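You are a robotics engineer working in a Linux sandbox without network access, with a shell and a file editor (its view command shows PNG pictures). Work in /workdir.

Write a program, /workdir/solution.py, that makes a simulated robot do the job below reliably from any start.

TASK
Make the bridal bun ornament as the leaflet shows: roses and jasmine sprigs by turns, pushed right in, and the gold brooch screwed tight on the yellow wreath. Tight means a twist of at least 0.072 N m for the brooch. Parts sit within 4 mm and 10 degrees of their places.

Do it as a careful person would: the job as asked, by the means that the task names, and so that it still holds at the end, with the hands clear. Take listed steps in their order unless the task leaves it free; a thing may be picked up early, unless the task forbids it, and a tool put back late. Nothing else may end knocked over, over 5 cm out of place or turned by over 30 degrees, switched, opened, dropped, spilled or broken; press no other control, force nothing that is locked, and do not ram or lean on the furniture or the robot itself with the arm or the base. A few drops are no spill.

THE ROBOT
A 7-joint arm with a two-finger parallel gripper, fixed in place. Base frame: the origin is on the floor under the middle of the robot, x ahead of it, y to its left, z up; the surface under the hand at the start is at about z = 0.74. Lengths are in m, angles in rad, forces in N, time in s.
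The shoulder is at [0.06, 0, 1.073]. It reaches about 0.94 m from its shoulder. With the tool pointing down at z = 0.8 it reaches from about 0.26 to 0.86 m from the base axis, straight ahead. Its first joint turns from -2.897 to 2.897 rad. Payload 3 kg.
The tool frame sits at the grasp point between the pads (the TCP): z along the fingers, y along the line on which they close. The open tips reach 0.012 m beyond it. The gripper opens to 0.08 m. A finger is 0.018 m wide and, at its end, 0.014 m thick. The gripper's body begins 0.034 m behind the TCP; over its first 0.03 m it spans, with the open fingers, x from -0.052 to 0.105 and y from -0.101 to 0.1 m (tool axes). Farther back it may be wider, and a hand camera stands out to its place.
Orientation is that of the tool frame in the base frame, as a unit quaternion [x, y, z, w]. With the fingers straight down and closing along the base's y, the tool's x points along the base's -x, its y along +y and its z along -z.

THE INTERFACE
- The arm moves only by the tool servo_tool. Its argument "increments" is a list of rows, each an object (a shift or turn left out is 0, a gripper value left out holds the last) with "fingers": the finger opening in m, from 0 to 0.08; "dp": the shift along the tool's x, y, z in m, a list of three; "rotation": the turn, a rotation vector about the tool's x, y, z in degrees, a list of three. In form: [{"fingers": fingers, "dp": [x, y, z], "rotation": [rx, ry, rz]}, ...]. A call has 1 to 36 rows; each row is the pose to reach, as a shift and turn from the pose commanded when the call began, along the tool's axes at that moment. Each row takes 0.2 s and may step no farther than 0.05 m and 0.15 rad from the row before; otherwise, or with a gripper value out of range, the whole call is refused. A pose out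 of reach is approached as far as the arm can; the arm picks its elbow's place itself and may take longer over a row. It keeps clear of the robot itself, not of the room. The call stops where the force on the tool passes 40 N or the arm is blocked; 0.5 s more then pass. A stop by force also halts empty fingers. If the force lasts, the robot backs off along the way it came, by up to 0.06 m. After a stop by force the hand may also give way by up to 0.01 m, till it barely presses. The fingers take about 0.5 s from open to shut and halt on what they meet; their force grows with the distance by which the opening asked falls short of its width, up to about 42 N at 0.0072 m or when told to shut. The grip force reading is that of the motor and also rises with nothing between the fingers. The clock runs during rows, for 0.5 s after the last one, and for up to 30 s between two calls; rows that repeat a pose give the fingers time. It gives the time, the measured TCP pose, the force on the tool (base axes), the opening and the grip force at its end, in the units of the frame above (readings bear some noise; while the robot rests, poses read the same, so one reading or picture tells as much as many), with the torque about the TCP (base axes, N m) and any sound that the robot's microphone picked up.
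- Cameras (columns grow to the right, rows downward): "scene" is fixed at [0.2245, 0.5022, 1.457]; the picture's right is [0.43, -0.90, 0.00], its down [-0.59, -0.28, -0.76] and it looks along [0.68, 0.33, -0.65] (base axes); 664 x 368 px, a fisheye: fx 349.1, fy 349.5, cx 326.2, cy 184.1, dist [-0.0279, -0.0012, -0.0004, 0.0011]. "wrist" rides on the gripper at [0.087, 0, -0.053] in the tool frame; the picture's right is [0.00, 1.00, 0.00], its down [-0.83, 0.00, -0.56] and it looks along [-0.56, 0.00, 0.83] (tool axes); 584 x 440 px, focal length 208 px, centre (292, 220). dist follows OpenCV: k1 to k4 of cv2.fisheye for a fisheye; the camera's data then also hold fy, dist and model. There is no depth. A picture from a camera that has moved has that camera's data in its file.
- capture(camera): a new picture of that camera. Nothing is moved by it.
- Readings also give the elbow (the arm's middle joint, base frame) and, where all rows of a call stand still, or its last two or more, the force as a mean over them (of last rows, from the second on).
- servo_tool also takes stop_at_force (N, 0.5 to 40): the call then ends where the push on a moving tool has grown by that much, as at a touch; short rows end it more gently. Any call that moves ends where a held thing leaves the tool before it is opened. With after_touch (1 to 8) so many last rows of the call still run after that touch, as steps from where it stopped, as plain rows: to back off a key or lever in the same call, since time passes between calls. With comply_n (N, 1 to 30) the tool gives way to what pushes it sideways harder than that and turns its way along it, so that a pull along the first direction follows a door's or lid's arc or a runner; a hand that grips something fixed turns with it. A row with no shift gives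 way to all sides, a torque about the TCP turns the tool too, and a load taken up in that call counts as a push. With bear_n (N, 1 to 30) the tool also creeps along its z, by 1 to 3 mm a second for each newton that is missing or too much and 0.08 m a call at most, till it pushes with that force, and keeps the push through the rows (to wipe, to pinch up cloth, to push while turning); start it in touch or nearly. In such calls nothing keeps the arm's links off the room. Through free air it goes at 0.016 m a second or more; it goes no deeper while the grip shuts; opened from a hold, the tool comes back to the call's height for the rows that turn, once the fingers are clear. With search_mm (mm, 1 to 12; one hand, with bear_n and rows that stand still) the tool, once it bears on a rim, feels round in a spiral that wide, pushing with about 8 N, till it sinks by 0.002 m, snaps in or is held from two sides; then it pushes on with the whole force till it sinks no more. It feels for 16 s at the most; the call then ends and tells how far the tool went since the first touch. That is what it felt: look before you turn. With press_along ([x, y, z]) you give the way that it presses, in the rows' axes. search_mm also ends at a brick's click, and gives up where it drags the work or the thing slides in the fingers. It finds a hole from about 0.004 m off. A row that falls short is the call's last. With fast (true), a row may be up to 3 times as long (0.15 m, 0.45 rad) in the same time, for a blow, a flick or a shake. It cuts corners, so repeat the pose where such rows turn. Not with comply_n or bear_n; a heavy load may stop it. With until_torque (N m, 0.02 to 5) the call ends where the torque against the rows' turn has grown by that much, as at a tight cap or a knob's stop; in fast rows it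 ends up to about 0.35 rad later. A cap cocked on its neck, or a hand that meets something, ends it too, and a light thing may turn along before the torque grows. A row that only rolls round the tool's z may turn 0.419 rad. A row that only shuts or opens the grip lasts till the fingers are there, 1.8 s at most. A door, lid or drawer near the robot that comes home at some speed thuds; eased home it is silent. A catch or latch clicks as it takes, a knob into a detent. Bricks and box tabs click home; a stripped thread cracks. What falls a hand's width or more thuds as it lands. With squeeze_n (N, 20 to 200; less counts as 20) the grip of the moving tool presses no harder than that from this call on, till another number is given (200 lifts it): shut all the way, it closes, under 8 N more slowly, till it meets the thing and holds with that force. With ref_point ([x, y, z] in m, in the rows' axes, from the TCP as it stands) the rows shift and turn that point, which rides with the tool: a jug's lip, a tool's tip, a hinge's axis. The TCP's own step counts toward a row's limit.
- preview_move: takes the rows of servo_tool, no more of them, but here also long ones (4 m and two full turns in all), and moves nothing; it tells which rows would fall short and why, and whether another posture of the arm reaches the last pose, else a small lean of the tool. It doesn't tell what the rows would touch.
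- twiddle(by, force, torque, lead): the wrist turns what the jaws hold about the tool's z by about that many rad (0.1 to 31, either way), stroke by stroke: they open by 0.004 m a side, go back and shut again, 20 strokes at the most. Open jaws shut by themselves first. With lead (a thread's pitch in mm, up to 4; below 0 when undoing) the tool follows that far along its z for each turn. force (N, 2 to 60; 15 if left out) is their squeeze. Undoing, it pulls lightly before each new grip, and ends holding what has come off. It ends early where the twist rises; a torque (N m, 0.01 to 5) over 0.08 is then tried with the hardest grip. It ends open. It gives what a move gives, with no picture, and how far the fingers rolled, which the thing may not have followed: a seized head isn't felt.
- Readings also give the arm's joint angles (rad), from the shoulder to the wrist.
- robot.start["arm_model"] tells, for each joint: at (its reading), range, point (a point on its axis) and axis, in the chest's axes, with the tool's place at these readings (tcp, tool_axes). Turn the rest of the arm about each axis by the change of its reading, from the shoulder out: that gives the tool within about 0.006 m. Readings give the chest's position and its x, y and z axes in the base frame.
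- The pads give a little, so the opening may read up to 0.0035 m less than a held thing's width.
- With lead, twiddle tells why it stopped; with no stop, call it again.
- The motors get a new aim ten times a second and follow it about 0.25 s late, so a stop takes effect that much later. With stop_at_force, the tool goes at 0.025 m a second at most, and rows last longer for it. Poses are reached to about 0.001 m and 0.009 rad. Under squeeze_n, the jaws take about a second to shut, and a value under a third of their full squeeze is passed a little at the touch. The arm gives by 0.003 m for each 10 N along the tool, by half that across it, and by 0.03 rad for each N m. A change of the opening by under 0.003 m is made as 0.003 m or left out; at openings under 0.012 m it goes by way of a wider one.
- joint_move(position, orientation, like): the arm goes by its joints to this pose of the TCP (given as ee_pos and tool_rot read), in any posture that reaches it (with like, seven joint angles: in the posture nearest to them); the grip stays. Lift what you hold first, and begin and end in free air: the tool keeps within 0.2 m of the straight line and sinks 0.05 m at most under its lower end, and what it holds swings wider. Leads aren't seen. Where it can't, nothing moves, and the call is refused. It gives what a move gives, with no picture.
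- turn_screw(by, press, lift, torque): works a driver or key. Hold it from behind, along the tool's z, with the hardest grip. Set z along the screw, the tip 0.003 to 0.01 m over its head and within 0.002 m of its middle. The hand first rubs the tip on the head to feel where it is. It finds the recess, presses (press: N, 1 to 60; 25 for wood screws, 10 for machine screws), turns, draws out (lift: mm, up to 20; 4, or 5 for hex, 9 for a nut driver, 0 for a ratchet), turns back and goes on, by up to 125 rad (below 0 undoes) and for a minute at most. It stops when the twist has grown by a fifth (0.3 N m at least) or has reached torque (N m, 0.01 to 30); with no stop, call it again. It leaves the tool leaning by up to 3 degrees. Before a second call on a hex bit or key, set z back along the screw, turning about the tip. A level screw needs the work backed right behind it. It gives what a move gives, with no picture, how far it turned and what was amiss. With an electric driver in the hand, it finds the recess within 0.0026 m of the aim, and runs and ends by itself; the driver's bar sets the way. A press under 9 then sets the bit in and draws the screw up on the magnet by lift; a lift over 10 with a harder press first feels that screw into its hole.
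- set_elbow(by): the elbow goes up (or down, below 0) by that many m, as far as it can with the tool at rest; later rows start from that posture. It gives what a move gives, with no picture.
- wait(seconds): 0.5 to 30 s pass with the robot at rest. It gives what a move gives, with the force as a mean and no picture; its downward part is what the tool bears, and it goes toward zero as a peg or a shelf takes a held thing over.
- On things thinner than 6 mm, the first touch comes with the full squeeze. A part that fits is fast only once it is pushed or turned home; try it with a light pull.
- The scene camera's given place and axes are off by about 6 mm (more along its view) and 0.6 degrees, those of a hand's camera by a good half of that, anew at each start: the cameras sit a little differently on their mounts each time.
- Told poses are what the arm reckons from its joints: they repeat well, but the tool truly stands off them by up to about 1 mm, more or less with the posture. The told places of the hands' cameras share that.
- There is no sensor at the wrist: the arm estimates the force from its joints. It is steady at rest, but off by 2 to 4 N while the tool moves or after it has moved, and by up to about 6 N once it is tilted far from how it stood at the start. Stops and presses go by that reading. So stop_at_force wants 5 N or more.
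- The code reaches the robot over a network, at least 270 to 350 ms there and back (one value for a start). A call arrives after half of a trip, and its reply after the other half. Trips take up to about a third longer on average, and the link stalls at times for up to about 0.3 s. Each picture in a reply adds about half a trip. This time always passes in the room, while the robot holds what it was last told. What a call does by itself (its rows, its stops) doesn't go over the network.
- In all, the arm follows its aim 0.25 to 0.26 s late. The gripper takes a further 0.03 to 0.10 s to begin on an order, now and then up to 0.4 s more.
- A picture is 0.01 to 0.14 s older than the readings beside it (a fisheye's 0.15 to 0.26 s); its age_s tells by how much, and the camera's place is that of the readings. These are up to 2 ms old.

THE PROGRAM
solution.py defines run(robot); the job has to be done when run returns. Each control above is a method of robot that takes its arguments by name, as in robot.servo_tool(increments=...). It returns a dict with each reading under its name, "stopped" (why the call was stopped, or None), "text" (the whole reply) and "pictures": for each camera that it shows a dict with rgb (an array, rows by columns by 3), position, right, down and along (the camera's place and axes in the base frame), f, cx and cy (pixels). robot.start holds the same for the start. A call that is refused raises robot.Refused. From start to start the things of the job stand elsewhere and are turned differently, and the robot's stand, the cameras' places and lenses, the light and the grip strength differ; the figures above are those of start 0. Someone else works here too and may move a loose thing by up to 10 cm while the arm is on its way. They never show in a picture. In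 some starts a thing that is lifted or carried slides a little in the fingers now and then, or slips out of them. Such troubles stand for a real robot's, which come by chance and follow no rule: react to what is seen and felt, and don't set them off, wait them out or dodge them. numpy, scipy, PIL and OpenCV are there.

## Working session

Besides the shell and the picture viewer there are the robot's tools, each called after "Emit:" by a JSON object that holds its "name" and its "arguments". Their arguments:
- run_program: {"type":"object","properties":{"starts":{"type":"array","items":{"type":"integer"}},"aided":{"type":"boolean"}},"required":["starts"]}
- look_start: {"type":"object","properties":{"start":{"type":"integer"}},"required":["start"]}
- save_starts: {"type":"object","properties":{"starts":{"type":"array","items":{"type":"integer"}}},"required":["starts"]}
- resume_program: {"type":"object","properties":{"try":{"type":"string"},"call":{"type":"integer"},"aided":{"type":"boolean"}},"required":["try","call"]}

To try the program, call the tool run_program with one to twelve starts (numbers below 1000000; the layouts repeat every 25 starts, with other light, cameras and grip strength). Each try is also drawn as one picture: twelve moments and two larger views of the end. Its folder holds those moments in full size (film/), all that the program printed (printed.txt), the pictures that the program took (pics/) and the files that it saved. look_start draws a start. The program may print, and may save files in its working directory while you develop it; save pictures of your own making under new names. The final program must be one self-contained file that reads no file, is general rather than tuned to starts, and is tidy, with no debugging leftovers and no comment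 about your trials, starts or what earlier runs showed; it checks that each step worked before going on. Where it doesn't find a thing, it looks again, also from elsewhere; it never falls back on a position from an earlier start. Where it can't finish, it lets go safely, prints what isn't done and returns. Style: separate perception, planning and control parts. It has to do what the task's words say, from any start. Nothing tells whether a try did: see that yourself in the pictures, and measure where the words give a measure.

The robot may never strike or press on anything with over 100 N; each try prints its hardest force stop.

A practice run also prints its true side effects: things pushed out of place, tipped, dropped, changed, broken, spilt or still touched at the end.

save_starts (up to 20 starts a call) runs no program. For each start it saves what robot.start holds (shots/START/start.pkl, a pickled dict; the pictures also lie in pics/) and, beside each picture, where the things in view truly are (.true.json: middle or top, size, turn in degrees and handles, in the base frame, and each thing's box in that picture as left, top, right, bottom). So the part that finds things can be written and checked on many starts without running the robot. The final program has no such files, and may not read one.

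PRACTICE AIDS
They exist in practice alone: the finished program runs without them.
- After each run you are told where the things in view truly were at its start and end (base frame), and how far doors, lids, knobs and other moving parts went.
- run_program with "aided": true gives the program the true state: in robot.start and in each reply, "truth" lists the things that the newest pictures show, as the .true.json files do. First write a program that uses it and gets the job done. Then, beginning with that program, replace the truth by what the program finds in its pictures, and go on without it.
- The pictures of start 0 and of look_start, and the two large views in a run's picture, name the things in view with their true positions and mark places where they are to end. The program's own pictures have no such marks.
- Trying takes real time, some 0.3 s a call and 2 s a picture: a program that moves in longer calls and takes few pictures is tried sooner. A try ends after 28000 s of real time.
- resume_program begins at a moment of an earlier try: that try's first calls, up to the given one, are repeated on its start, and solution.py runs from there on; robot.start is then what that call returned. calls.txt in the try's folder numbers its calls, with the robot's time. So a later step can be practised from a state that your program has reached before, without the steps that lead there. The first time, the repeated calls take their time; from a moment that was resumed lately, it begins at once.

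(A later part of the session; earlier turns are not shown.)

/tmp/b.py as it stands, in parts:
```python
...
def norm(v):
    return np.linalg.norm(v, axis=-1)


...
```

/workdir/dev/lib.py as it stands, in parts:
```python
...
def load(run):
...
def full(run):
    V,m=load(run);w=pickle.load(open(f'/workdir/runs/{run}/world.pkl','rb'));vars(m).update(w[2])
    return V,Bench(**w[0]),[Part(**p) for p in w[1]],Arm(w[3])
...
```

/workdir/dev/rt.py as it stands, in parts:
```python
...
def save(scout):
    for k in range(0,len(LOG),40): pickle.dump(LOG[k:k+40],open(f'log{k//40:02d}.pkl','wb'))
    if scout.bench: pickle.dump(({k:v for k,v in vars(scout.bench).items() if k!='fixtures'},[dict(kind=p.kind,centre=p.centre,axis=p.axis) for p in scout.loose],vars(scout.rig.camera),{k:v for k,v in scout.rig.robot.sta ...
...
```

View /tmp/end_069.png

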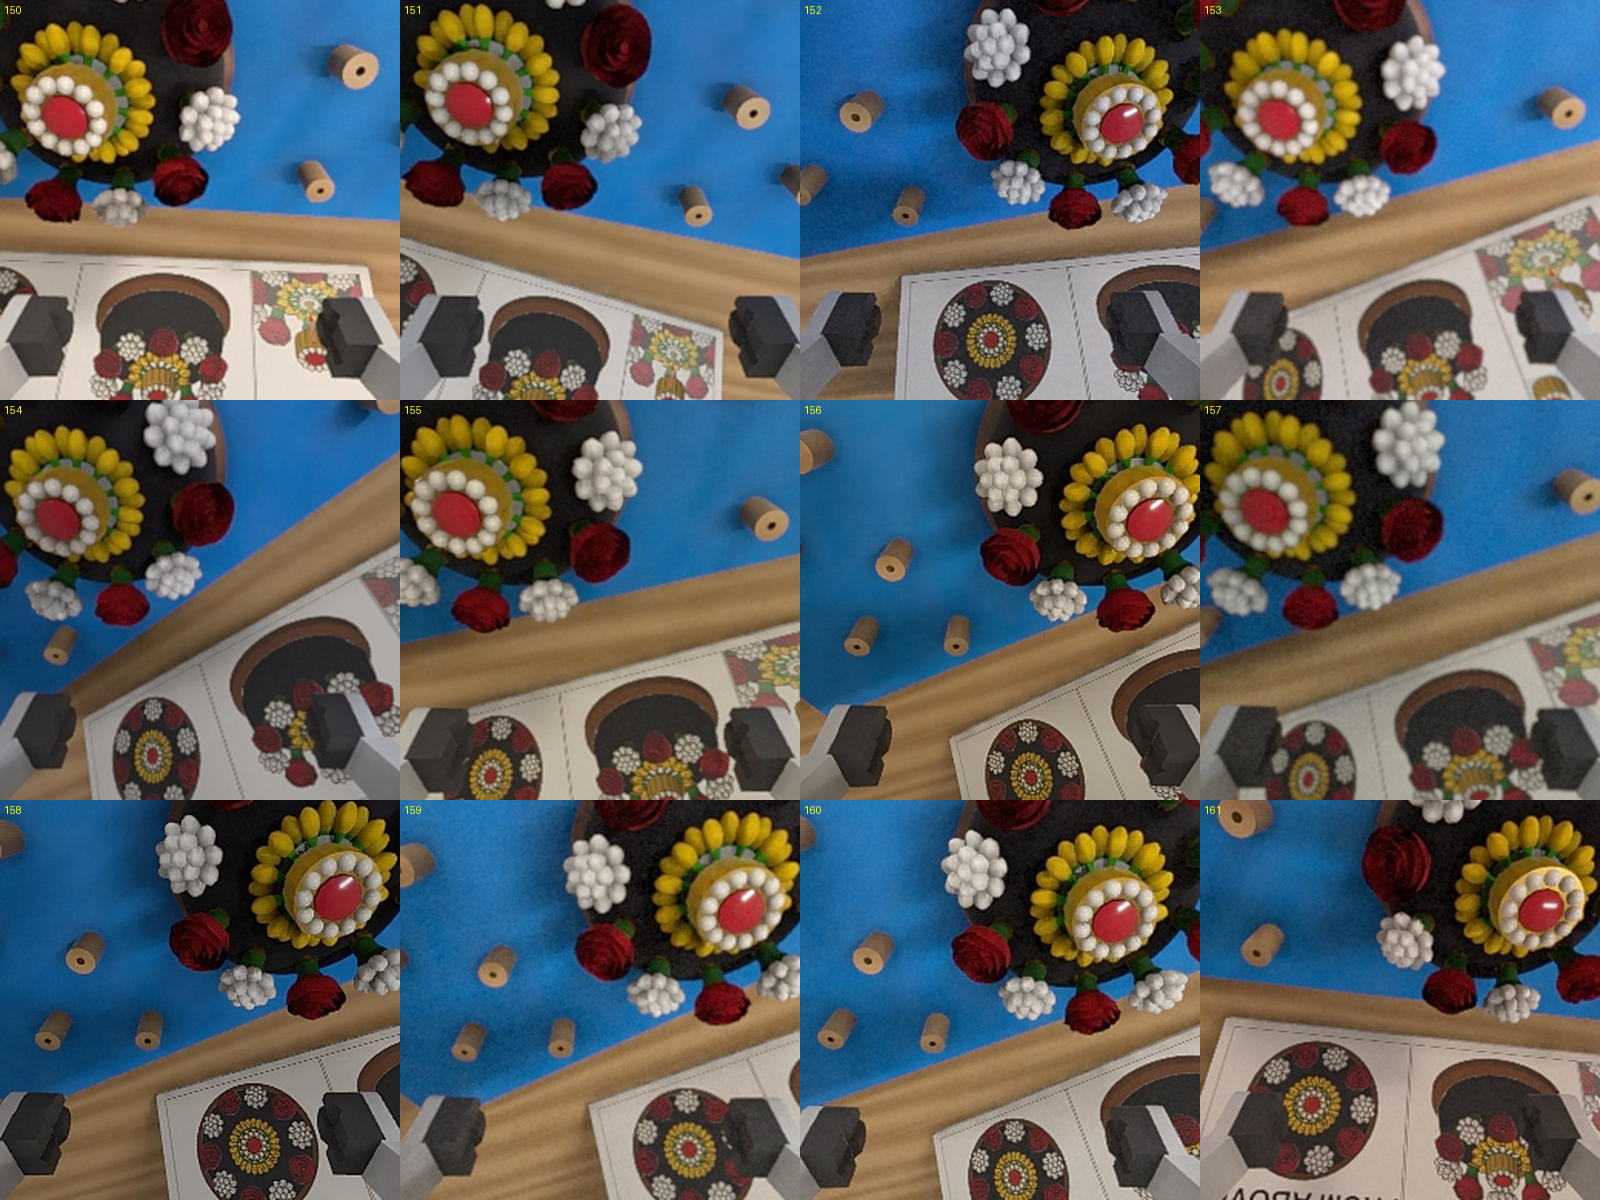

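```bash
cd /workdir; cat > dev/w23.py <<'E'
import numpy as np, sys
def check(name, s):
    v=np.array(s.split(),float); pins=v[:30].reshape(10,3); c=v[30:32]
    d=pins[:,:2]-c; a=np.degrees(np.arctan2(d[:,1],d[:,0]))%360; o=np.argsort(a)
    alt=np.all(np.diff(o%2)!=0)
    a0=np.mean(a[o]-36*np.arange(10)); ideal=np.radians(a0+36*np.arange(10))
    home=np.c_[c+46*np.c_[np.cos(ideal),np.sin(ideal)],np.full(10,810.)]
    print(name,'by turns',alt,'worst mm %.1f'%np.linalg.norm(pins[o]-home,axis=1).max())
for l in open(sys.argv[1]):
    if l.strip(): check(*l.split(':'))
E
cat > /tmp/e069.txt <<'E'
150:356 514 810 424 545 810 374 600 810 348 589 811 410 520 810 384 508 811 421 574 810 337 536 810 333 564 810 402 594 810 379 554
151:410 561 810 437 553 810 456 533 810 416 469 810 443 479 810 370 498 810 368 526 810 383 551 811 388 475 810 457 504 811 413 515
152:447 552 810 461 576 810 458 605 810 385 621 810 411 633 810 420 540 811 392 546 810 373 568 810 370 596 810 440 627 812 416 587
153:420 641 810 347 659 810 407 588 810 381 578 810 353 584 810 334 606 810 373 670 810 422 612 810 332 635 810 402 663 811 377 624
154:407 566 810 424 588 811 451 598 810 478 588 810 478 514 810 450 505 810 423 514 810 494 537 810 495 566 810 407 538 810 451 551
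155:407 516 810 422 540 811 420 569 810 402 591 810 332 562 810 380 505 811 353 512 810 347 587 810 374 598 810 335 534 810 377 551
156:428 511 810 455 506 811 445 598 810 496 542 810 405 561 810 408 533 811 482 517 810 419 586 811 493 571 810 474 591 810 451 551
157:405 561 810 457 508 810 391 474 810 380 549 810 444 483 810 419 470 811 366 523 810 371 495 811 453 536 810 433 556 810 412 515
158:454 606 810 457 577 811 389 545 810 381 619 811 366 594 810 370 566 811 444 552 810 434 626 811 406 632 810 417 540 810 412 586
159:367 454 810 417 398 810 455 463 810 458 434 810 443 409 810 436 483 811 389 404 810 370 426 810 408 490 810 382 479 811 413 444
160:357 508 810 402 588 810 334 557 810 425 539 810 374 594 810 348 582 810 422 568 810 384 502 810 411 514 810 337 529 810 379 548
161:332 560 810 348 584 811 373 595 810 381 503 810 407 514 810 335 531 810 420 567 810 422 538 810 353 509 810 402 588 811 377 549
E
python dev/w23.py /tmp/e069.txt
python - <<'E'
import json,glob,numpy as np
L=[l.split() for l in open('/workdir/runs/069_start157/calls.txt')]
print(len(L))
s=''
for l in L[:330]:
    s+=(f' [{l[0]}]' if int(l[0])%10==0 else '')+{'capture':'C','servo_tool':'s','wait':'w','set_elbow':'E','twiddle':'T'}.get(l[3],'?')
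print(s)
print(sorted(glob.glob('/workdir/runs/069_start157/pics/*.json'))[:12])
E
```

```text
150 by turns True worst mm 1.4
151 by turns True worst mm 1.3
152 by turns True worst mm 2.1
153 by turns True worst mm 1.3
154 by turns True worst mm 1.1
155 by turns True worst mm 1.2
156 by turns True worst mm 1.8
157 by turns True worst mm 1.3
158 by turns True worst mm 1.2
159 by turns True worst mm 1.3
160 by turns True worst mm 1.4
161 by turns True worst mm 1.4
640
CsCsCsCsC [10]sCsCsCsCEs [20]CsCsCssCss [30]wwwwsswsws [40]ssssCsCssC [50]sswssssssC [60]sCssCsswss [70]CsCsCssCss [80]sssssssCsC [90]sCsCssCssw [100]wwwswwssss [110]sCsCssCssw [120]ssCsCsCssC [130]sssssssssC [140]sCssCEsCss [150]CsswssCsCs [160]CssCssssss [170]sssCsCsCsC [180]sCsCssCssw [190]sssssssCsC [200]ssCsswsssC [210]sCsCssCsss [220]ssEssssCsC [230]sCsCssssss [240]sCsCssCssw [250]ssCsCsCssC [260]sssssssssC [270]sCsCsCssCs [280]swssCsCsCs [290]sCssssssss [300]sCsCsCsCss [310]CssssssssC [320]sCsEsCssss [330]C
['/workdir/runs/069_start157/pics/000_scene.json', '/workdir/runs/069_start157/pics/000_wrist.json', '/workdir/runs/069_start157/pics/001_wrist.json', '/workdir/runs/069_start157/pics/003_wrist.json', '/workdir/runs/069_start157/pics/006_wrist.json', '/workdir/runs/069_start157/pics/008_wrist.json', '/workdir/runs/069_start157/pics/011_wrist.json', '/workdir/runs/069_start157/pics/013_wrist.json', '/workdir/runs/069_start157/pics/016_wrist.json', '/workdir/runs/069_start157/pics/018_wrist.json', '/workdir/runs/069_start157/pics/021_wrist.json', '/workdir/runs/069_start157/pics/025_wrist.json']
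```

```bash
cd /workdir; grep -l 'held up' runs/*/printed.txt | tr '\n' ' '; echo; for f in $(grep -l 'held up' runs/0[4-6]*/dbg.txt); do echo $f; grep -B1 'held up' $f | cut -c1-200 | head -4; done | head -50; cat dev/rt.py | head -120
```

```text
runs/011_start19/printed.txt runs/015_start1/printed.txt runs/018_start1/printed.txt runs/069_start157/printed.txt 
# runtime dev helpers: loads src, logs views and calls
exec(open('/workdir/dev/lib.py').read())
import traceback
LOG=[];DBG=open('dbg.txt','w');T0=time.time();ST={}
def dbg(*a): print(*a,file=DBG,flush=True)
def mm(v,d=1): return str(np.round(np.array(v)*1000,d).tolist() if d else np.round(np.array(v)*1000).astype(int).tolist()).replace(' ','')
def caller(skip=('follow','slide','travel','go_to','look','_v','set_fingers','_note','call','<listcomp>','feel_to','_feel','close_ups')):
    f=sys._getframe(1)
    while f.f_code.co_name in skip: f=f.f_back
    return f.f_code.co_name
def truth_err(p,truth,R=np.eye(3)):
    if not truth or not any(p.kind in t['name'] for t in truth): return ''
    e,dt,tt=match(p,truth);return f'TRUE err {mm(e@R/1000)} dtilt {dt:.0f} ({tt})'
def _v(self):
    reply=self.robot.capture(camera='wrist')
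    v=View(reply['pictures']['wrist'],self.camera,self.pose,self.opening)
    J=ST.get('job');B=J and J.scout.bench
    o={'pictures':{'wrist':reply['pictures']['wrist']},'truth':reply.get('truth'),'last':{k:x for k,x in self.reply.items() if k not in('truth','pictures')},'held':self.held and (self.held.kind,self.held.centre,self.held.axis),
       'bun':B and B.bun,'board':B and B.board,'taken':J and dict(J.scout.taken),'loose':J and [(p.kind,p.centre,p.axis) for p in J.scout.loose]}
    v.n=len(LOG);v.truth=reply.get('truth');LOG.append((caller(),o))
    dbg('  view',v.n,caller())
    return v
Rig.view=_v
_n=Rig.note
def _note(self,r):
    _n(self,r);self.reply=r
    extra=[l for l in r.get('text','').split('\n') if l.split(':')[0] not in r and l.strip()] if hasattr(self,'began') else ''
    self.began=1;aim=getattr(self,'aim',None);e=''
    if aim is not None: d=np.linalg.inv(self.pose)@aim;e=f'err {mm(d[:3,3])} {np.degrees(norm(rotvec_of(d[:3,:3]))):.1f}'
    dbg(f"  {r['clock']:.1f} {caller()} w{self.opening*1000:.1f}/{self.squeeze} F{mm(np.array(r['force'])/1000,0)} {e}",(r.get('stopped') or '')[:90],r.get('sound',''),r.get('fingers rolled',''),extra or '')
Rig.note=_note
_fo=Rig.follow
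def follow(self,poses,*a,**k):
    self.aim=poses[-1]
    try: return _fo(self,poses,*a,**k)
    finally: self.aim=None
Rig.follow=follow
def gname(g):
    h=getattr(g,'held',g)
    return 'a%.0f'%np.degrees(np.arctan2(-h.axis[0],-h.axis[2]))+('k%.0f'%np.degrees(np.arcsin(-h.axis[1])) if abs(h.axis[1])>.02 else '')+'d%.0f'%(h.centre[2]*1000)
def clock(): return f"{ST['job'].rig.reply['clock']:.0f}s v{len(LOG)}"
_go=Job.go_to
def go_to(self,options,*a):
    p=_go(self,options,*a);B=self.scout.bench;tilt=round(np.degrees(angle_between(p.part.axis,UP)));lean=round(np.degrees(angle_between(p.pose[:3,2],-UP)))
    if isinstance(p,Pick): dbg(clock(),'TAKE',p.part.kind,mm(local(B.board,p.part.centre),0),'tilt',tilt,gname(p.grip),f'c{p.cost:.1f} lean {lean}',truth_err(p.part,LOG[-1][1]['truth']))
    else: dbg(clock(),caller(('go_to',)).upper(),p.seat if p.seat is not None else mm(local(B.board,p.part.centre),0),'tilt',tilt,f'c{p.cost:.1f} lean {lean} back {norm(p.back)*1000:.0f}')
    return p
Job.go_to=go_to
_gl=glimpse;_fp=fit_pin
def fit_pin(*a,**k):
    r=_fp(*a,**k);ST.setdefault('fit',[]).append(r);return r
_sb=slide_between
def slide_between(a,b,h,*o):
    r=_sb(a,b,h,*o);dbg(' slide',b.n,r if r is None else mm(r),truth_err(h.moved(b.tool),b.truth,b.tool[:3,:3]));return r
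def glimpse(view,bench,part,others):
    r=_gl(view,bench,part,others);s='';q=r
    if part.kind in PIN_KINDS: f=ST['fit'][-1];q=f[0];s='%.2f %.2f'%f[1:3]
    T=np.linalg.inv(view.tool)
    if q: s+=f' d{mm((q.centre-part.centre)@view.tool[:3,:3])} {gname(part.moved(T))}>{gname(q.moved(T))}'
    dbg(' glimpse',view.n,'held' if isinstance(view,PinchedView) else 'hover','ok' if r else 'NONE',s,truth_err(part,view.truth,view.tool[:3,:3]))
    return r
_pb=Scout.place_bun
def place_bun(self,views,guess):
    r=_pb(self,views,guess);d=np.linalg.inv(guess)@self.bench.bun
    dbg(' bun',len(views),r and (mm(d[:3,3]),round(float(np.degrees(np.arctan2(d[1,0],d[0,0]))),1)),bun_err(self.bench.bun,views),ST.pop('fb',''));return r
def bun_err(b,views):
    t=[t for v in views for t in v.truth or [] if 'pad' in t['name']]
    return f"E{mm(b[:2,3]-t[-1]['centre'][:2])}{(np.degrees(np.arctan2(b[1,0],b[0,0]))-t[-1]['yaw']+90)%180-90:.1f}" if t and b is not None else 'none'
_fb=fit_blooms
def fit_blooms(views,*a):
    r=_fb(views,*a);ST['fb']='blooms '+bun_err(r,views);return r
Scout.place_bun=place_bun
_cs=Scout.check_seats
def check_seats(self,*a):
    was=set(self.taken);r=_cs(self,*a)
    dbg(clock(),'SEATS',' '.join(f'{k}:{v*1000:.1f}'+('~%.1f'%(norm(self.aside[k])*1000) if norm(self.aside.get(k,0*UP))>.002 else '') for k,v in self.taken.items()),'GONE %s'%(was-set(self.taken)) if was-set(self.taken) else '')
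    return r
Scout.check_seats=check_seats
_tw=Rig.twist
def twist(self):
    r=_tw(self);ST.setdefault('tw',[]).append('%.2f'%r);return r
Rig.twist=twist
_st=Job.screw_tight
def screw_tight(self):
    _st(self);dbg(clock(),'TWISTS',*ST.pop('tw',[]))
Job.screw_tight=screw_tight
_sv=Scout.survey
def survey(self):
    _sv(self);dbg(clock(),'SURVEY missing',self.missing())
Scout.survey=survey
def _si(self,*a): dbg(clock(),'SETBACK',*a)
Setback.__init__=_si
def save(scout):
    for k in range(0,len(LOG),40): pickle.dump(LOG[k:k+40],open(f'log{k//40:02d}.pkl','wb'))
    if scout.bench: pickle.dump(({k:v for k,v in vars(scout.bench).items() if k!='fixtures'},[dict(kind=p.kind,centre=p.centre,axis=p.axis) for p in scout.loose],vars(scout.rig.camera),{k:v for k,v in scout.rig.robot.start.items() if k!='pictures'}),open('world.pkl','wb'))
_ji=Job.__init__
def _init(self,robot): _ji(self,robot);ST['job']=self
Job.__init__=_init
_run=run;MAX_SETBACKS=14;MAX_STEPS=75
def run(robot):
    try: _run(robot)
    finally:
        j=ST['job'];save(j.scout);dbg(clock(),'END real',round(time.time()-T0),'cpu',round(time.process_time()),'taken',len(j.scout.taken),'tight',j.tight)
def resumed(robot,run,view):
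    w=pickle.load(open(f'/workdir/runs/{run}/world.pkl','rb'));o=getlog(run)[view][1]
    for k,v in w[3].items(): robot.start.setdefault(k,v)
    j=Job(robot);s=j.scout;s.bench=Bench(**{**w[0],'bun':o['bun'],'board':o['board']});s.loose=[Part(*p) for p in o['loose']];s.taken=dict.fromkeys(o['taken'],0.) if isinstance(o['taken'],set) else o['taken'];s.calibrated=True;vars(j.rig.camera).update(w[2])
    return j
def go_on(robot,run,view):
    j=resumed(robot,run,view)
    try: j.work();j.leave()
    finally: save(j.scout);dbg(clock(),'END real',round(time.time()-T0),'cpu',round(time.process_time()),'taken',len(j.scout.taken),'tight',j.tight)
```

```bash
cd /workdir; python - <<'E'
import json,glob,numpy as np
L=[l.split() for l in open('/workdir/runs/069_start157/calls.txt')]
P=sorted(glob.glob('/workdir/runs/069_start157/pics/*wrist.json'))[1:]
k=0;s='';t=0
for l in L[:560]:
    dt=float(l[1])-t;t=float(l[1])
    if l[3]=='capture':
        j=json.load(open(P[k]));k+=1
        p=np.array(j['position'])-[.408,.509,.752];c,sn=np.cos(-np.pi/4),np.sin(-np.pi/4)
        if 110<int(l[0])<470: print(s,f'C{l[0]} [{(p[0]*c+p[1]*sn)*100:.0f},{(-p[0]*sn+p[1]*c)*100:.0f},{p[2]*100:.0f}]',end=' |')
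        s=''
    else: s+=' '+{'servo_tool':'s','wait':'w','set_elbow':'E','twiddle':'T'}[l[3]]+f'{dt:.1f}'
E
```

```text
 s4.6 s1.3 w1.8 w1.3 w1.2 w1.4 s2.0 w1.3 w1.3 s5.6 s4.0 s1.0 s2.0 s6.4 C111 [-23,-13,16] | s2.0 C113 [-24,-2,16] | s3.6 s2.2 C116 [-22,-7,15] | s4.8 s1.4 w1.8 s2.0 s3.3 C122 [-2,7,21] | s2.1 C124 [6,2,20] | s3.3 C126 [1,4,14] | s1.8 s2.2 C129 [1,5,12] | s3.0 s1.2 s2.0 s1.3 s1.2 s3.2 s4.1 s1.5 s2.3 C139 [5,5,21] | s2.0 C141 [-5,5,21] | s10.5 s1.6 C144 [23,-3,16] | E1.7 s1.8 C147 [24,-13,16] | s3.4 s2.2 C150 [22,-8,15] | s4.8 s1.4 w1.8 s2.0 s5.9 C156 [6,3,21] | s2.0 C158 [0,-5,21] | s2.5 C160 [2,-1,14] | s1.8 s2.4 C163 [3,-2,12] | s2.7 s1.2 s2.0 s1.3 s1.2 s3.1 s4.0 s1.6 s2.2 C173 [0,-5,21] | s2.1 C175 [6,3,21] | s8.0 C177 [43,6,14] | s2.0 C179 [45,-3,14] | s8.8 C181 [49,-5,14] | s2.0 C183 [40,-0,14] | s6.4 s2.5 C186 [48,3,5] | s4.5 s1.3 w1.8 s2.0 s5.1 s4.0 s1.2 s2.0 s8.8 s1.8 C197 [23,-3,16] | s2.0 C199 [24,-13,16] | s3.4 s2.4 C202 [23,-8,16] | s4.8 s1.4 w1.8 s2.0 s7.8 s1.2 C209 [6,1,20] | s2.0 C211 [-2,7,21] | s2.6 C213 [-2,6,15] | s1.9 s2.4 C216 [-1,7,12] | s2.8 s1.0 s2.0 s1.3 s1.2 E1.4 s3.0 s4.1 s1.6 s2.2 C227 [-3,7,20] | s2.0 C229 [6,2,20] | s8.5 C231 [22,-13,14] | s2.0 C233 [13,-19,14] | s31.6 s1.8 s4.4 s6.0 s1.0 s2.0 s5.8 C241 [17,-15,14] | s2.0 C243 [8,-9,14] | s2.9 s7.3 C246 [9,-21,14] | s4.8 s1.2 w1.8 s2.2 s2.8 C252 [1,-5,21] | s2.0 C254 [-6,1,21] | s3.3 C256 [2,-8,12] | s1.8 s2.4 C259 [0,-8,9] | s2.8 s1.0 s2.0 s1.3 s1.2 s3.7 s4.1 s1.6 s2.3 C269 [1,-5,21] | s2.0 C271 [-7,1,21] | s7.2 C273 [10,-6,19] | s2.0 C275 [19,-2,19] | s5.0 s1.6 C278 [16,-8,15] | s4.9 s1.3 w1.8 s2.0 s2.7 C284 [6,0,21] | s2.2 C286 [-2,-5,21] | s2.9 C288 [13,-1,17] | s1.9 s2.4 C291 [11,-1,15] | s2.2 s1.6 s1.3 s1.2 s1.2 s4.6 s1.2 s1.8 s2.3 C301 [6,1,21] | s2.0 C303 [-2,-5,21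] | s4.0 C305 [-19,3,16] | s3.0 C307 [-15,12,16] | s2.4 s3.4 C310 [-13,6,12] | s4.6 s1.3 s2.0 s6.2 s4.0 s1.2 s2.0 s8.5 C319 [-21,-8,16] | s2.0 C321 [-28,-1,16] | s2.9 E1.4 s3.3 C325 [-28,-8,16] | s4.8 s1.2 s2.0 s3.3 C330 [-4,6,20] | s2.0 C332 [6,3,20] | s3.8 C334 [12,5,11] | s1.9 s2.4 s1.0 C338 [11,6,8] | s1.7 s1.7 s1.4 s1.2 s2.6 s4.4 s1.0 s1.8 s2.4 C348 [6,1,20] | s2.0 C350 [-2,7,20] | s7.8 C352 [21,-9,14] | s2.0 C354 [21,-19,14] | s5.1 s1.6 C357 [26,-15,11] | s4.7 s1.3 w1.9 w1.3 w1.3 s2.0 s6.8 s3.8 s1.2 s2.0 E3.2 s1.6 C370 [23,-3,16] | s2.0 C372 [24,-13,16] | s3.3 s3.0 C375 [28,-7,16] | s4.8 s1.3 w1.8 s2.0 s3.4 C381 [-0,-5,21] | s2.0 C383 [-6,3,20] | s3.8 C385 [-12,3,12] | s1.8 s2.4 C388 [-11,2,10] | s1.7 s1.6 s1.5 s1.2 s2.6 s4.6 s1.1 s1.9 s2.2 C398 [-6,3,21] | s2.0 C400 [-0,-5,20] | s6.9 C402 [-14,6,14] | s1.8 C404 [-22,4,14] | s4.6 s1.6 C407 [-20,4,9] | s4.7 s1.3 w1.8 s2.0 s5.5 s3.9 s1.3 s2.1 s8.3 C417 [32,11,16] | s2.0 C419 [30,1,16] | s2.9 s2.6 C422 [31,6,16] | s4.9 s1.4 w1.8 w1.3 s2.0 s4.6 C429 [5,4,21] | s2.2 C431 [-4,5,20] | s4.1 C433 [-8,11,12] | s2.4 s2.4 C436 [-6,12,9] | s1.7 s1.6 s1.7 s1.4 s1.0 s1.3 s2.8 s4.5 s1.2 s1.8 s2.3 C448 [-6,4,20] | s2.0 C450 [4,6,20] | s8.3 C452 [27,5,15] | s2.0 C454 [30,-4,15] | s5.7 C456 [22,-11,16] | s1.8 C458 [17,-3,16] | s5.1 s1.9 C461 [24,-4,12] |
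```

```bash
cd /workdir; cat > solution.py <<'E'
def run(robot):
    print(robot.start["text"][:900])
E
```

```text
(no output)
```

Emit:
{"name": "resume_program", "arguments": {"try": "069_start157", "call": 195}}

```text
start 157: the program ran to its end; ended at 442 s after 0 calls; force stops 0; side effects: none; picture: runs/070_start157/film.png
truly, at the start (base frame, m): rose pin middle [0.291, 0.429, 0.762], turned -45.0 degrees; jasmine sprig middle [0.503, 0.414, 0.78], turned -5.0 degrees; rose pin middle [0.321, 0.4, 0.764], turned 9.0 degrees; jasmine sprig middle [0.367, 0.744, 0.766], turned 76.0 degrees; rose pin middle [0.412, 0.307, 0.749], turned -109.0 degrees; jasmine sprig middle [0.32, 0.737, 0.765], turned 23.0 degrees; rose pin middle [0.699, 0.23, 0.766], turned -164.0 degrees; jasmine sprig middle [0.445, 0.34, 0.765], turned 78.0 degrees; rose pin middle [0.08, 0.735, 0.749], turned -145.0 degrees; jasmine sprig middle [0.443, 0.274, 0.752], turned 31.0 degrees; crown wreath middle [0.213, 0.704, 0.768], turned -45.0 degrees; brooch middle [0.598, 0.318, 0.771], turned 135.0 degrees
truly, at the end (base frame, m): rose pin middle [0.407, 0.562, 0.81], turned -65.0 degrees; jasmine sprig middle [0.503, 0.414, 0.78], turned -5.0 degrees; rose pin middle [0.393, 0.475, 0.81], turned 96.0 degrees; jasmine sprig middle [0.367, 0.744, 0.766], turned 76.0 degrees; rose pin middle [0.412, 0.308, 0.749], turned -111.0 degrees; jasmine sprig middle [0.316, 0.735, 0.765], turned 23.0 degrees; rose pin middle [0.53, 0.275, 0.761], turned 2.0 degrees; jasmine sprig middle [0.444, 0.337, 0.765], turned 78.0 degrees; rose pin middle [0.456, 0.537, 0.81], turned -115.0 degrees; jasmine sprig middle [0.443, 0.275, 0.753], turned 45.0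 degrees; crown wreath middle [0.213, 0.704, 0.768], turned -45.0 degrees; brooch middle [0.598, 0.318, 0.771], turned 135.0 degrees; bun pad middle [0.414, 0.516, 0.793], turned -45.0 degrees; bun board middle [0.407, 0.509, 0.759], turned -45.0 degrees; bun ornament leaflet middle [0.615, 0.716, 0.873], turned -39.0 degrees
clock: 442.1
ee_pos: [0.6125, 0.2691, 0.8528]
tool_rot: [0.265, 0.964, -0.011, 0.019]
force: [-0.7, 0.7, 1.2]
wrist_torque: [0.1, 0.03, 0.09]
grip_width: 0.0794
grip_force: 0.0
joint angles: [0.555, 0.499, -0.098, 1.984, 0.01, 0.646, 0.997]
elbow: [0.2542, 0.111, 1.311]
joints allow a turn about the tool's z of: [1.571, -5.236]
chest position: [-0.0002, -0.0002, 1.073]
chest axes: [[1.0, 0.0, 0.0001], [0.0, 1.0, 0.0001], [-0.0001, -0.0001, 1.0]]
```

```bash
cd /workdir; echo "exec(open('/workdir/dev/rt.py').read())" > solution.py
```

```text
(no output)
```

Emit:
{"name": "run_program", "arguments": {"starts": [157,158], "aided": true}}

```text
start 157: the program ran to its end; ended at 1429 s after 567 calls; force stops 0; side effects: none; picture: runs/071_start157/film.png
truly, at the start (base frame, m): rose pin middle [0.291, 0.429, 0.762], turned -45.0 degrees; jasmine sprig middle [0.503, 0.414, 0.78], turned -5.0 degrees; rose pin middle [0.321, 0.4, 0.764], turned 9.0 degrees; jasmine sprig middle [0.367, 0.744, 0.766], turned 76.0 degrees; rose pin middle [0.412, 0.307, 0.749], turned -109.0 degrees; jasmine sprig middle [0.32, 0.737, 0.765], turned 23.0 degrees; rose pin middle [0.699, 0.23, 0.766], turned -164.0 degrees; jasmine sprig middle [0.445, 0.34, 0.765], turned 78.0 degrees; rose pin middle [0.08, 0.735, 0.749], turned -145.0 degrees; jasmine sprig middle [0.443, 0.274, 0.752], turned 31.0 degrees; crown wreath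 middle [0.213, 0.704, 0.768], turned -45.0 degrees; brooch middle [0.598, 0.318, 0.771], turned 135.0 degrees
truly, at the end (base frame, m): rose pin middle [0.417, 0.56, 0.81], turned -47.0 degrees; jasmine sprig middle [0.46, 0.499, 0.811], turned -33.0 degrees; rose pin middle [0.372, 0.528, 0.81], turned 45.0 degrees; jasmine sprig middle [0.39, 0.551, 0.811], turned -158.0 degrees; rose pin middle [0.443, 0.476, 0.81], turned 159.0 degrees; jasmine sprig middle [0.444, 0.55, 0.811], turned 83.0 degrees; rose pin middle [0.389, 0.476, 0.81], turned 177.0 degrees; jasmine sprig middle [0.372, 0.5, 0.81], turned -8.0 degrees; rose pin middle [0.461, 0.528, 0.81], turned -135.0 degrees; jasmine sprig middle [0.416, 0.468, 0.811], turned -13.0 degrees; crown wreath middle [0.417, 0.514, 0.821], turned -104.0 degrees; brooch middle [0.416, 0.514, 0.836], turned -113.0 degrees; bun pad middle [0.416, 0.514, 0.793], turned -54.0 degrees; bun board middle [0.407, 0.509, 0.759], turned -45.0 degrees; bun ornament leaflet middle [0.615, 0.716, 0.873], turned -39.0 degrees
The ornament is finished.

start 158: the program ran to its end; ended at 1456 s after 586 calls; force stops 0; side effects: none; picture: runs/071_start158/film.png
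truly, at the start (base frame, m): rose pin middle [0.551, 0.302, 0.765], turned 70.0 degrees; jasmine sprig middle [0.487, 0.443, 0.765], turned 21.0 degrees; rose pin middle [0.476, 0.737, 0.753], turned 172.0 degrees; jasmine sprig middle [0.411, 0.814, 0.749], turned 111.0 degrees; rose pin middle [0.167, 0.573, 0.764], turned 112.0 degrees; jasmine sprig middle [0.285, 0.793, 0.765], turned -12.0 degrees; rose pin middle [0.279, 0.684, 0.765], turned -156.0 degrees; jasmine sprig middle [0.448, 0.345, 0.764], turned -57.0 degrees; rose pin middle [0.343, 0.674, 0.765], turned -170.0 degrees; jasmine sprig middle [0.496, 0.349, 0.761], turned -97.0 degrees; crown wreath middle [0.213, 0.774, 0.768], turned -45.0 degrees; brooch middle [0.598, 0.389, 0.771], turned 135.0 degrees
truly, at the end (base frame, m): rose pin middle [0.456, 0.606, 0.81], turned 116.0 degrees; jasmine sprig middle [0.384, 0.622, 0.811], turned 129.0 degrees; rose pin middle [0.391, 0.547, 0.81], turned 118.0 degrees; jasmine sprig middle [0.459, 0.577, 0.81], turned -91.0 degrees; rose pin middle [0.369, 0.597, 0.81], turned -112.0 degrees; jasmine sprig middle [0.371, 0.568, 0.81], turned -4.0 degrees; rose pin middle [0.445, 0.552, 0.81], turned 80.0 degrees; jasmine sprig middle [0.438, 0.627, 0.811], turned -54.0 degrees; rose pin middle [0.409, 0.633, 0.81], turned -173.0 degrees; jasmine sprig middle [0.418, 0.541, 0.81], turned -68.0 degrees; crown wreath middle [0.414, 0.586, 0.821], turned -138.0 degrees; brooch middle [0.414, 0.587, 0.836], turned -148.0 degrees; bun pad middle [0.414, 0.587, 0.793], turned -48.0 degrees; bun board middle [0.407, 0.58, 0.759], turned -45.0 degrees; bun ornament leaflet middle [0.595, 0.785, 0.873], turned -51.0 degrees
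Trying again: the wreath is not in the fingers.
The ornament is finished.
```

```bash
cd /workdir; sed -n 436,448p runs/069_start157/calls.txt; cat > solution.py <<'E'
def run(robot):
    print(robot.start["text"][:900])
    robot.capture(camera="wrist")
E
```

```text
436 972.9 s capture
437 974.6 s servo_tool
438 976.2 s servo_tool
439 977.9 s servo_tool
440 979.3 s servo_tool
441 980.3 s servo_tool
442 981.6 s servo_tool
443 984.4 s servo_tool
444 988.9 s servo_tool
445 990.1 s servo_tool
446 991.9 s servo_tool
447 994.2 s servo_tool
448 994.5 s capture
```

Emit:
{"name": "resume_program", "arguments": {"try": "069_start157", "call": 441}}

```text
start 157: the program ran to its end; ended at 981 s after 1 calls; force stops 0; side effects: none; picture: runs/072_start157/film.png
truly, at the start (base frame, m): rose pin middle [0.291, 0.429, 0.762], turned -45.0 degrees; jasmine sprig middle [0.503, 0.414, 0.78], turned -5.0 degrees; rose pin middle [0.321, 0.4, 0.764], turned 9.0 degrees; jasmine sprig middle [0.367, 0.744, 0.766], turned 76.0 degrees; rose pin middle [0.412, 0.307, 0.749], turned -109.0 degrees; jasmine sprig middle [0.32, 0.737, 0.765], turned 23.0 degrees; rose pin middle [0.699, 0.23, 0.766], turned -164.0 degrees; jasmine sprig middle [0.445, 0.34, 0.765], turned 78.0 degrees; rose pin middle [0.08, 0.735, 0.749], turned -145.0 degrees; jasmine sprig middle [0.443, 0.274, 0.752], turned 31.0 degrees; crown wreath middle [0.213, 0.704, 0.768], turned -45.0 degrees; brooch middle [0.598, 0.318, 0.771], turned 135.0 degrees
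truly, at the end (base frame, m): rose pin middle [0.407, 0.562, 0.81], turned -65.0 degrees; jasmine sprig middle [0.46, 0.509, 0.81], turned 4.0 degrees; rose pin middle [0.393, 0.475, 0.81], turned 92.0 degrees; jasmine sprig middle [0.376, 0.555, 0.83], turned -178.0 degrees; rose pin middle [0.447, 0.484, 0.81], turned -146.0 degrees; jasmine sprig middle [0.422, 0.471, 0.811], turned -64.0 degrees; rose pin middle [0.368, 0.523, 0.81], turned -138.0 degrees; jasmine sprig middle [0.444, 0.337, 0.765], turned 78.0 degrees; rose pin middle [0.456, 0.537, 0.81], turned -115.0 degrees; jasmine sprig middle [0.435, 0.557, 0.81], turned 150.0 degrees; crown wreath middle [0.213, 0.704, 0.768], turned -45.0 degrees; brooch middle [0.598, 0.318, 0.771], turned 135.0 degrees; bun pad middle [0.414, 0.516, 0.793], turned -45.0 degrees; bun board middle [0.407, 0.509, 0.759], turned -45.0 degrees; bun ornament leaflet middle [0.615, 0.716, 0.873], turned -39.0 degrees
clock: 980.3
ee_pos: [0.3646, 0.5755, 0.878]
tool_rot: [0.886, 0.296, -0.186, 0.306]
force: [0.9, -0.2, 1.2]
wrist_torque: [0.14, 0.02, 0.04]
grip_width: 0.0
grip_force: 21.2
joint angles: [1.065, 1.304, 0.276, 0.463, -0.393, 2.114, -2.621]
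elbow: [0.1992, 0.296, 1.08]
out of reach, approached as far as the arm can: row 1 (row 1: the arm is stretched; short by 0.016 m and 0.0 rad)
joints allow a turn about the tool's z of: [4.712, -1.047]
chest position: [-0.0001, -0.0001, 1.073]
chest axes: [[1.0, 0.0, 0.0], [0.0, 1.0, 0.0], [0.0, 0.0, 1.0]]
```

```bash
cd /workdir; cp sol_v3.py solution.py; grep -n -A32 'TAKE wreath' runs/071_start158/dbg.txt | cut -c1-190 | head -110; sed -n 60,80p src/20_arm.py
```

```text
609:1109s v125 TAKE wreath [-275,0,21] tilt 0 a-20d4 c0.9 lean 20 TRUE err [-0.6,0.3,-0.2] dtilt 0 (0)
610-  view 125 take
611- glimpse 125 hover ok  d[-0.2,0.0,-0.1] a-20d47>a-20d47 TRUE err [0.1,-0.6,0.3] dtilt 0 (0)
612-  1113.8 take w69.7/0.1 F[-1,-1,1] err [-0.4,-0.2,-0.9] 0.2    
613-  1115.3 shut_on w43.7/4.2 F[-1,0,1]  stopped in row 1: the held thing left the tool; the commanded pose is now the measured one   
614-  1117.2 shut_on w46.7/2.1 F[-1,0,0]     
615-  1119.4 take w45.5/0.1 F[-2,0,-2] err [-0.1,-0.4,0.8] 0.3    
616-  1120.8 feels_hold w45.5/0.0 F[-2,0,-2]     
617-  1122.2 feels_hold w45.5/0.1 F[-2,1,-2]     
618-  1123.6 feels_hold w45.5/0.1 F[-2,0,-2]     
619-  view 126 check_hold
620-1124s v127 SETBACK the wreath is not in the fingers
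621-  1127.5 inspect w79.6/0.1 F[-1,0,-1] err [-0.2,0.1,-0.3] 0.3    
622-  view 127 inspect
623-  1130.4 inspect w79.6/0.0 F[-1,-1,0] err [0.7,0.4,-0.2] 0.5    
624-  view 128 inspect
625-  1132.8 ready_fingers w69.5/0.1 F[-1,0,-1]     
626-  1135.0 take w69.5/0.0 F[0,-2,1] err [0.0,-0.4,-0.3] 0.4    
627:1135s v129 TAKE wreath [-275,-1,20] tilt 0 a-30d4 c0.9 lean 30 TRUE err [-0.3,0.0,-0.8] dtilt 0 (0)
628-  view 129 take
629- glimpse 129 hover ok  d[-0.3,0.1,-0.2] a-30d43>a-30d43 TRUE err [-0.7,-0.1,0.5] dtilt 0 (0)
630-  1140.0 take w69.5/0.0 F[0,0,0] err [0.1,-0.1,-0.1] 0.3    
631-  1141.3 shut_on w47.1/3.3 F[0,0,1]     
632-  1143.4 take w46.2/2.2 F[-2,0,-3] err [-0.4,0.6,0.7] 0.4    
633-  1147.6 sight_bun w46.2/2.4 F[-1,1,-1] err [-1.1,-0.2,0.5] 0.4    
634-  view 130 sight_bun
635-  1150.1 sight_bun w46.2/1.6 F[-1,0,-1] err [-0.1,0.1,-0.9] 0.3    
636-  view 131 sight_bun
637- bun 2 ('[-0.2,-0.1,-0.0]', 0.1) E[-0.3,0.1]-0.0 blooms E[0.2,0.4]-0.0
638-  1153.4 fit w46.2/2.0 F[1,0,1] err [0.3,-0.1,0.1] 0.2    
639-1153s v132 FIT wreath tilt 0 c0.6 lean 30 back 36
640-  view 132 sight_held
641- glimpse 132 held ok  d[-0.4,0.5,-0.2] a-30d4>a-30d4 TRUE err [-0.5,0.4,0.1] dtilt -1 (1)
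642-  1156.2 bring_home w46.2/2.0 F[-1,-1,1] err [-0.4,0.0,0.1] 0.2    
643-  1158.3 bring_home w46.2/1.9 F[-1,-1,2] err [0.6,-0.1,-0.1] 0.2    
644-  view 133 sight_held
645- glimpse 133 held ok  d[-0.4,-0.3,-0.2] a-30d4>a-30d4 TRUE err [-0.8,0.5,0.3] dtilt -2 (2)
646-  1160.3 let_go w59.3/0.1 F[-1,-2,1]     
647-  1162.2 let_go w59.3/0.0 F[0,-1,0] err [0.2,-0.4,0.1] 0.1    
648-  1164.7 sight_bun w80.0/0.1 F[-1,-1,-1] err [0.4,0.4,-0.0] 0.3    
649-  view 134 sight_bun
650-  1167.2 sight_bun w80.0/0.1 F[1,-1,1] err [-0.1,0.1,-0.2] 0.2    
651-  view 135 sight_bun
652- bun 2 ('[-0.0,-0.1,0.0]', 0.3) E[-0.4,0.0]0.3 blooms E[0.4,-0.7]0.3
653-1167s v136 SEATS 2:-0.6~2.1 8:-0.8~2.3 4:-0.6 6:-0.8 0:-0.5~2.3 9:0.1 7:-0.4 5:-0.0 1:0.0 3:0.4 wreath:-0.9 
654-  1172.0 inspect w80.0/0.1 F[-2,0,0] err [0.5,-0.1,0.1] 0.2    
655-  view 136 inspect
656-  1174.6 inspect w80.0/0.2 F[-1,0,-1] err [-1.2,0.2,-0.1] 0.3    
657-  view 137 inspect
658-  1177.2 ready_fingers w45.1/0.1 F[-1,0,-1]     
659-  1179.7 take w45.1/0.0 F[0,0,-1] err [0.2,0.4,-1.5] 0.3    
    hover=0.045, engaged=0.0233, probe=0.0165, shortfalls=((0.003, 0.0), (0.008, 0.5), (0.012, 1.2)),
    release=0.032, room=(0.002, 0.007))
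HANDLING = {
    "rose": PIN_HANDLING,
    "jasmine": PIN_HANDLING,
    "wreath": Handling(
        width=0.057, pinch=0.046, depths=((0.004, 0.0),), trusted=0.0125, waist=0.0,
        openings=((0.07, 0.0), (0.063, 0.5)),
        layings=((90, 0.014, 0.0), (60, 0.026, 1.0)), hover=0.05, engaged=0.0175, probe=0.014,
        shortfalls=((0.014, 0.0),), release=0.0595, room=(-0.004, 0.002)),
    "brooch": Handling(
        width=0.0315, pinch=0.028, depths=((0.002, 0.0), (0.0045, 1.5)), trusted=0.015, waist=-0.007,
        openings=((0.045, 0.0), (0.038, 0.5)),
        layings=((90, 0.021, 0.0), (70, 0.024, 1.0), (50, 0.0255, 2.0), (0, 0.017, 4.0), (-15, 0.0165, 4.5)),
        hover=0.035, engaged=0.0095, probe=0.004, shortfalls=((0.004, 0.0),), release=0.048, room=(0.0, 0.007))}


class Arm:
    """The arm's kinematics, for many postures at once."""

    def __init__(self, start):
```

```bash
cd /workdir; for r in 04 05 06; do for f in runs/$r*/printed.txt; do n=$(grep -c 'wreath' $f); [ $n -gt 0 ] && echo "$f: $(grep -c 'wreath is not in the f' $f) $(grep -c 'wreath' $f) pins:$(grep -c '\(rose\|jasmine\) \(is not in the f\|has slid\)' $f) brooch:$(grep -c brooch $f)"; done; done; ls -d runs/0[456]* | wc -l
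```

```text
runs/043_start0/printed.txt: 0 1 pins:0 brooch:1
runs/043_start10/printed.txt: 1 2 pins:0 brooch:1
runs/043_start12/printed.txt: 0 1 pins:0 brooch:1
runs/043_start13/printed.txt: 0 1 pins:0 brooch:1
runs/043_start18/printed.txt: 0 1 pins:0 brooch:1
runs/043_start19/printed.txt: 0 1 pins:0 brooch:1
runs/043_start4/printed.txt: 0 1 pins:0 brooch:1
runs/043_start6/printed.txt: 0 1 pins:0 brooch:1
runs/051_start68/printed.txt: 1 2 pins:1 brooch:1
runs/054_start62/printed.txt: 0 2 pins:0 brooch:1
runs/054_start63/printed.txt: 0 2 pins:0 brooch:1
runs/054_start69/printed.txt: 0 6 pins:0 brooch:1
runs/054_start84/printed.txt: 0 2 pins:0 brooch:1
runs/054_start86/printed.txt: 0 2 pins:0 brooch:1
runs/056_start112/printed.txt: 0 4 pins:0 brooch:2
runs/056_start113/printed.txt: 1 4 pins:1 brooch:1
runs/056_start114/printed.txt: 0 1 pins:2 brooch:2
runs/056_start115/printed.txt: 1 4 pins:1 brooch:7
runs/056_start116/printed.txt: 1 9 pins:4 brooch:1
runs/056_start117/printed.txt: 1 8 pins:1 brooch:1
runs/065_start124/printed.txt: 1 1 pins:3 brooch:0
runs/065_start140/printed.txt: 1 1 pins:0 brooch:0
runs/069_start154/printed.txt: 1 1 pins:1 brooch:0
runs/069_start157/printed.txt: 2 2 pins:0 brooch:0
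runs/069_start158/printed.txt: 2 2 pins:0 brooch:0
136
```

```bash
cd /workdir; for f in runs/065_start124 runs/065_start140; do grep -B9 -A1 'wreath is not in' $f/dbg.txt | cut -c1-150; done; cat > dev/w24.py <<'E'
import json,glob,numpy as np,sys
from PIL import Image, ImageDraw
out=[]
for d in sys.argv[1:]:
    L=[l.split() for l in open(f'/workdir/runs/{d}/calls.txt')]
    P=sorted(glob.glob(f'/workdir/runs/{d}/pics/*wrist.png'))[1:]
    k=0
    tw=[i for i,l in enumerate(L) if l[3]=='twiddle'][0]
    for i,l in enumerate(L):
        if l[3]=='capture':
            if i>tw-110 and i<tw and all(x[3]=='wait' for x in L[i-3:i]):
                print(d,l[0],[x[3][0]+'%.1f'%(float(x[1])-float(y[1])) for x,y in zip(L[i-9:i],L[i-10:i-1])])
                out+=[(d+' '+l[0],P[k+j]) for j in (-1,0,1)]
            k+=1
W=Image.new('RGB',(3*440,len(out)//3*330))
for k,(n,p) in enumerate(out):
    im=Image.open(p).convert('RGB').resize((440,330));ImageDraw.Draw(im).text((4,4),n,fill=(255,255,0));W.paste(im,(k%3*440,k//3*330))
W.save('/tmp/w.png')
E
python dev/w24.py 069_start154 069_start157 069_start158
```

```text
  1323.0 sight_bun w46.1/0.1 F[0,1,0] err [0.1,0.1,0.4] 0.4    
  view 169 sight_bun
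 bun 2 ('[0.0,0.2,-0.0]', 0.4) E[-0.2,0.3]-0.0 blooms E[1.0,-0.0]-0.0
  1325.8 fit w46.1/0.0 F[0,0,2] err [0.1,-0.7,-0.3] 0.4    
1326s v170 FIT wreath tilt 0 c0.8 lean 20 back 36
  1327.2 feels_hold w46.1/0.0 F[0,0,1]     
  1328.5 feels_hold w46.1/0.0 F[0,0,2]     
  1329.8 feels_hold w46.1/0.0 F[0,0,2]     
  view 170 check_hold
1330s v171 SETBACK the wreath is not in the fingers
  1335.1 tour w79.9/0.0 F[0,0,0] err [0.2,-0.1,0.4] 0.3    
  1002.3 take w70.1/0.0 F[0,0,1] err [-0.1,-0.1,-0.1] 0.1    
  1003.5 shut_on w45.3/6.4 F[0,1,1]     
  1004.1 take w46.9/0.0 F[0,0,1] err [15.3,-0.0,-42.3] 0.1 stopped in row 1: the held thing left the tool; the commanded pose is now the measured one 
  1005.4 feels_hold w47.9/7.8 F[0,1,1] err [15.2,0.0,-42.1] 0.1    
  1007.7 take w45.7/0.1 F[0,1,-1] err [-0.1,0.1,-0.0] 0.1    
  1009.1 feels_hold w45.7/0.0 F[0,2,-1]     
  1010.4 feels_hold w45.7/0.1 F[0,1,-1]     
  1011.7 feels_hold w45.7/0.1 F[1,2,-1]     
  view 123 check_hold
1012s v124 SETBACK the wreath is not in the fingers
  1015.6 inspect w79.6/0.1 F[1,1,0] err [0.6,-0.2,0.1] 0.4    
069_start154 502 ['s1.9', 'c0.3', 's4.5', 's1.2', 's2.3', 's1.0', 'w1.3', 'w1.3', 'w1.3']
069_start157 523 ['s2.2', 'c0.3', 's4.6', 's1.4', 'w1.8', 's2.0', 'w1.3', 'w1.3', 'w1.3']
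069_start157 538 ['s2.3', 'c0.3', 's4.7', 's1.2', 's0.7', 's1.0', 'w1.3', 'w1.3', 'w1.3']
069_start157 543 ['s1.0', 'w1.3', 'w1.3', 'w1.3', 'c0.3', 's1.7', 'w1.3', 'w1.3', 'w1.4']
069_start158 536 ['s1.9', 'c0.4', 's4.6', 's1.6', 'w1.9', 's1.1', 'w1.3', 'w1.4', 'w1.4']
069_start158 551 ['s2.4', 'c0.3', 's4.7', 's1.2', 's1.5', 's1.5', 'w1.4', 'w1.3', 'w1.4']
```

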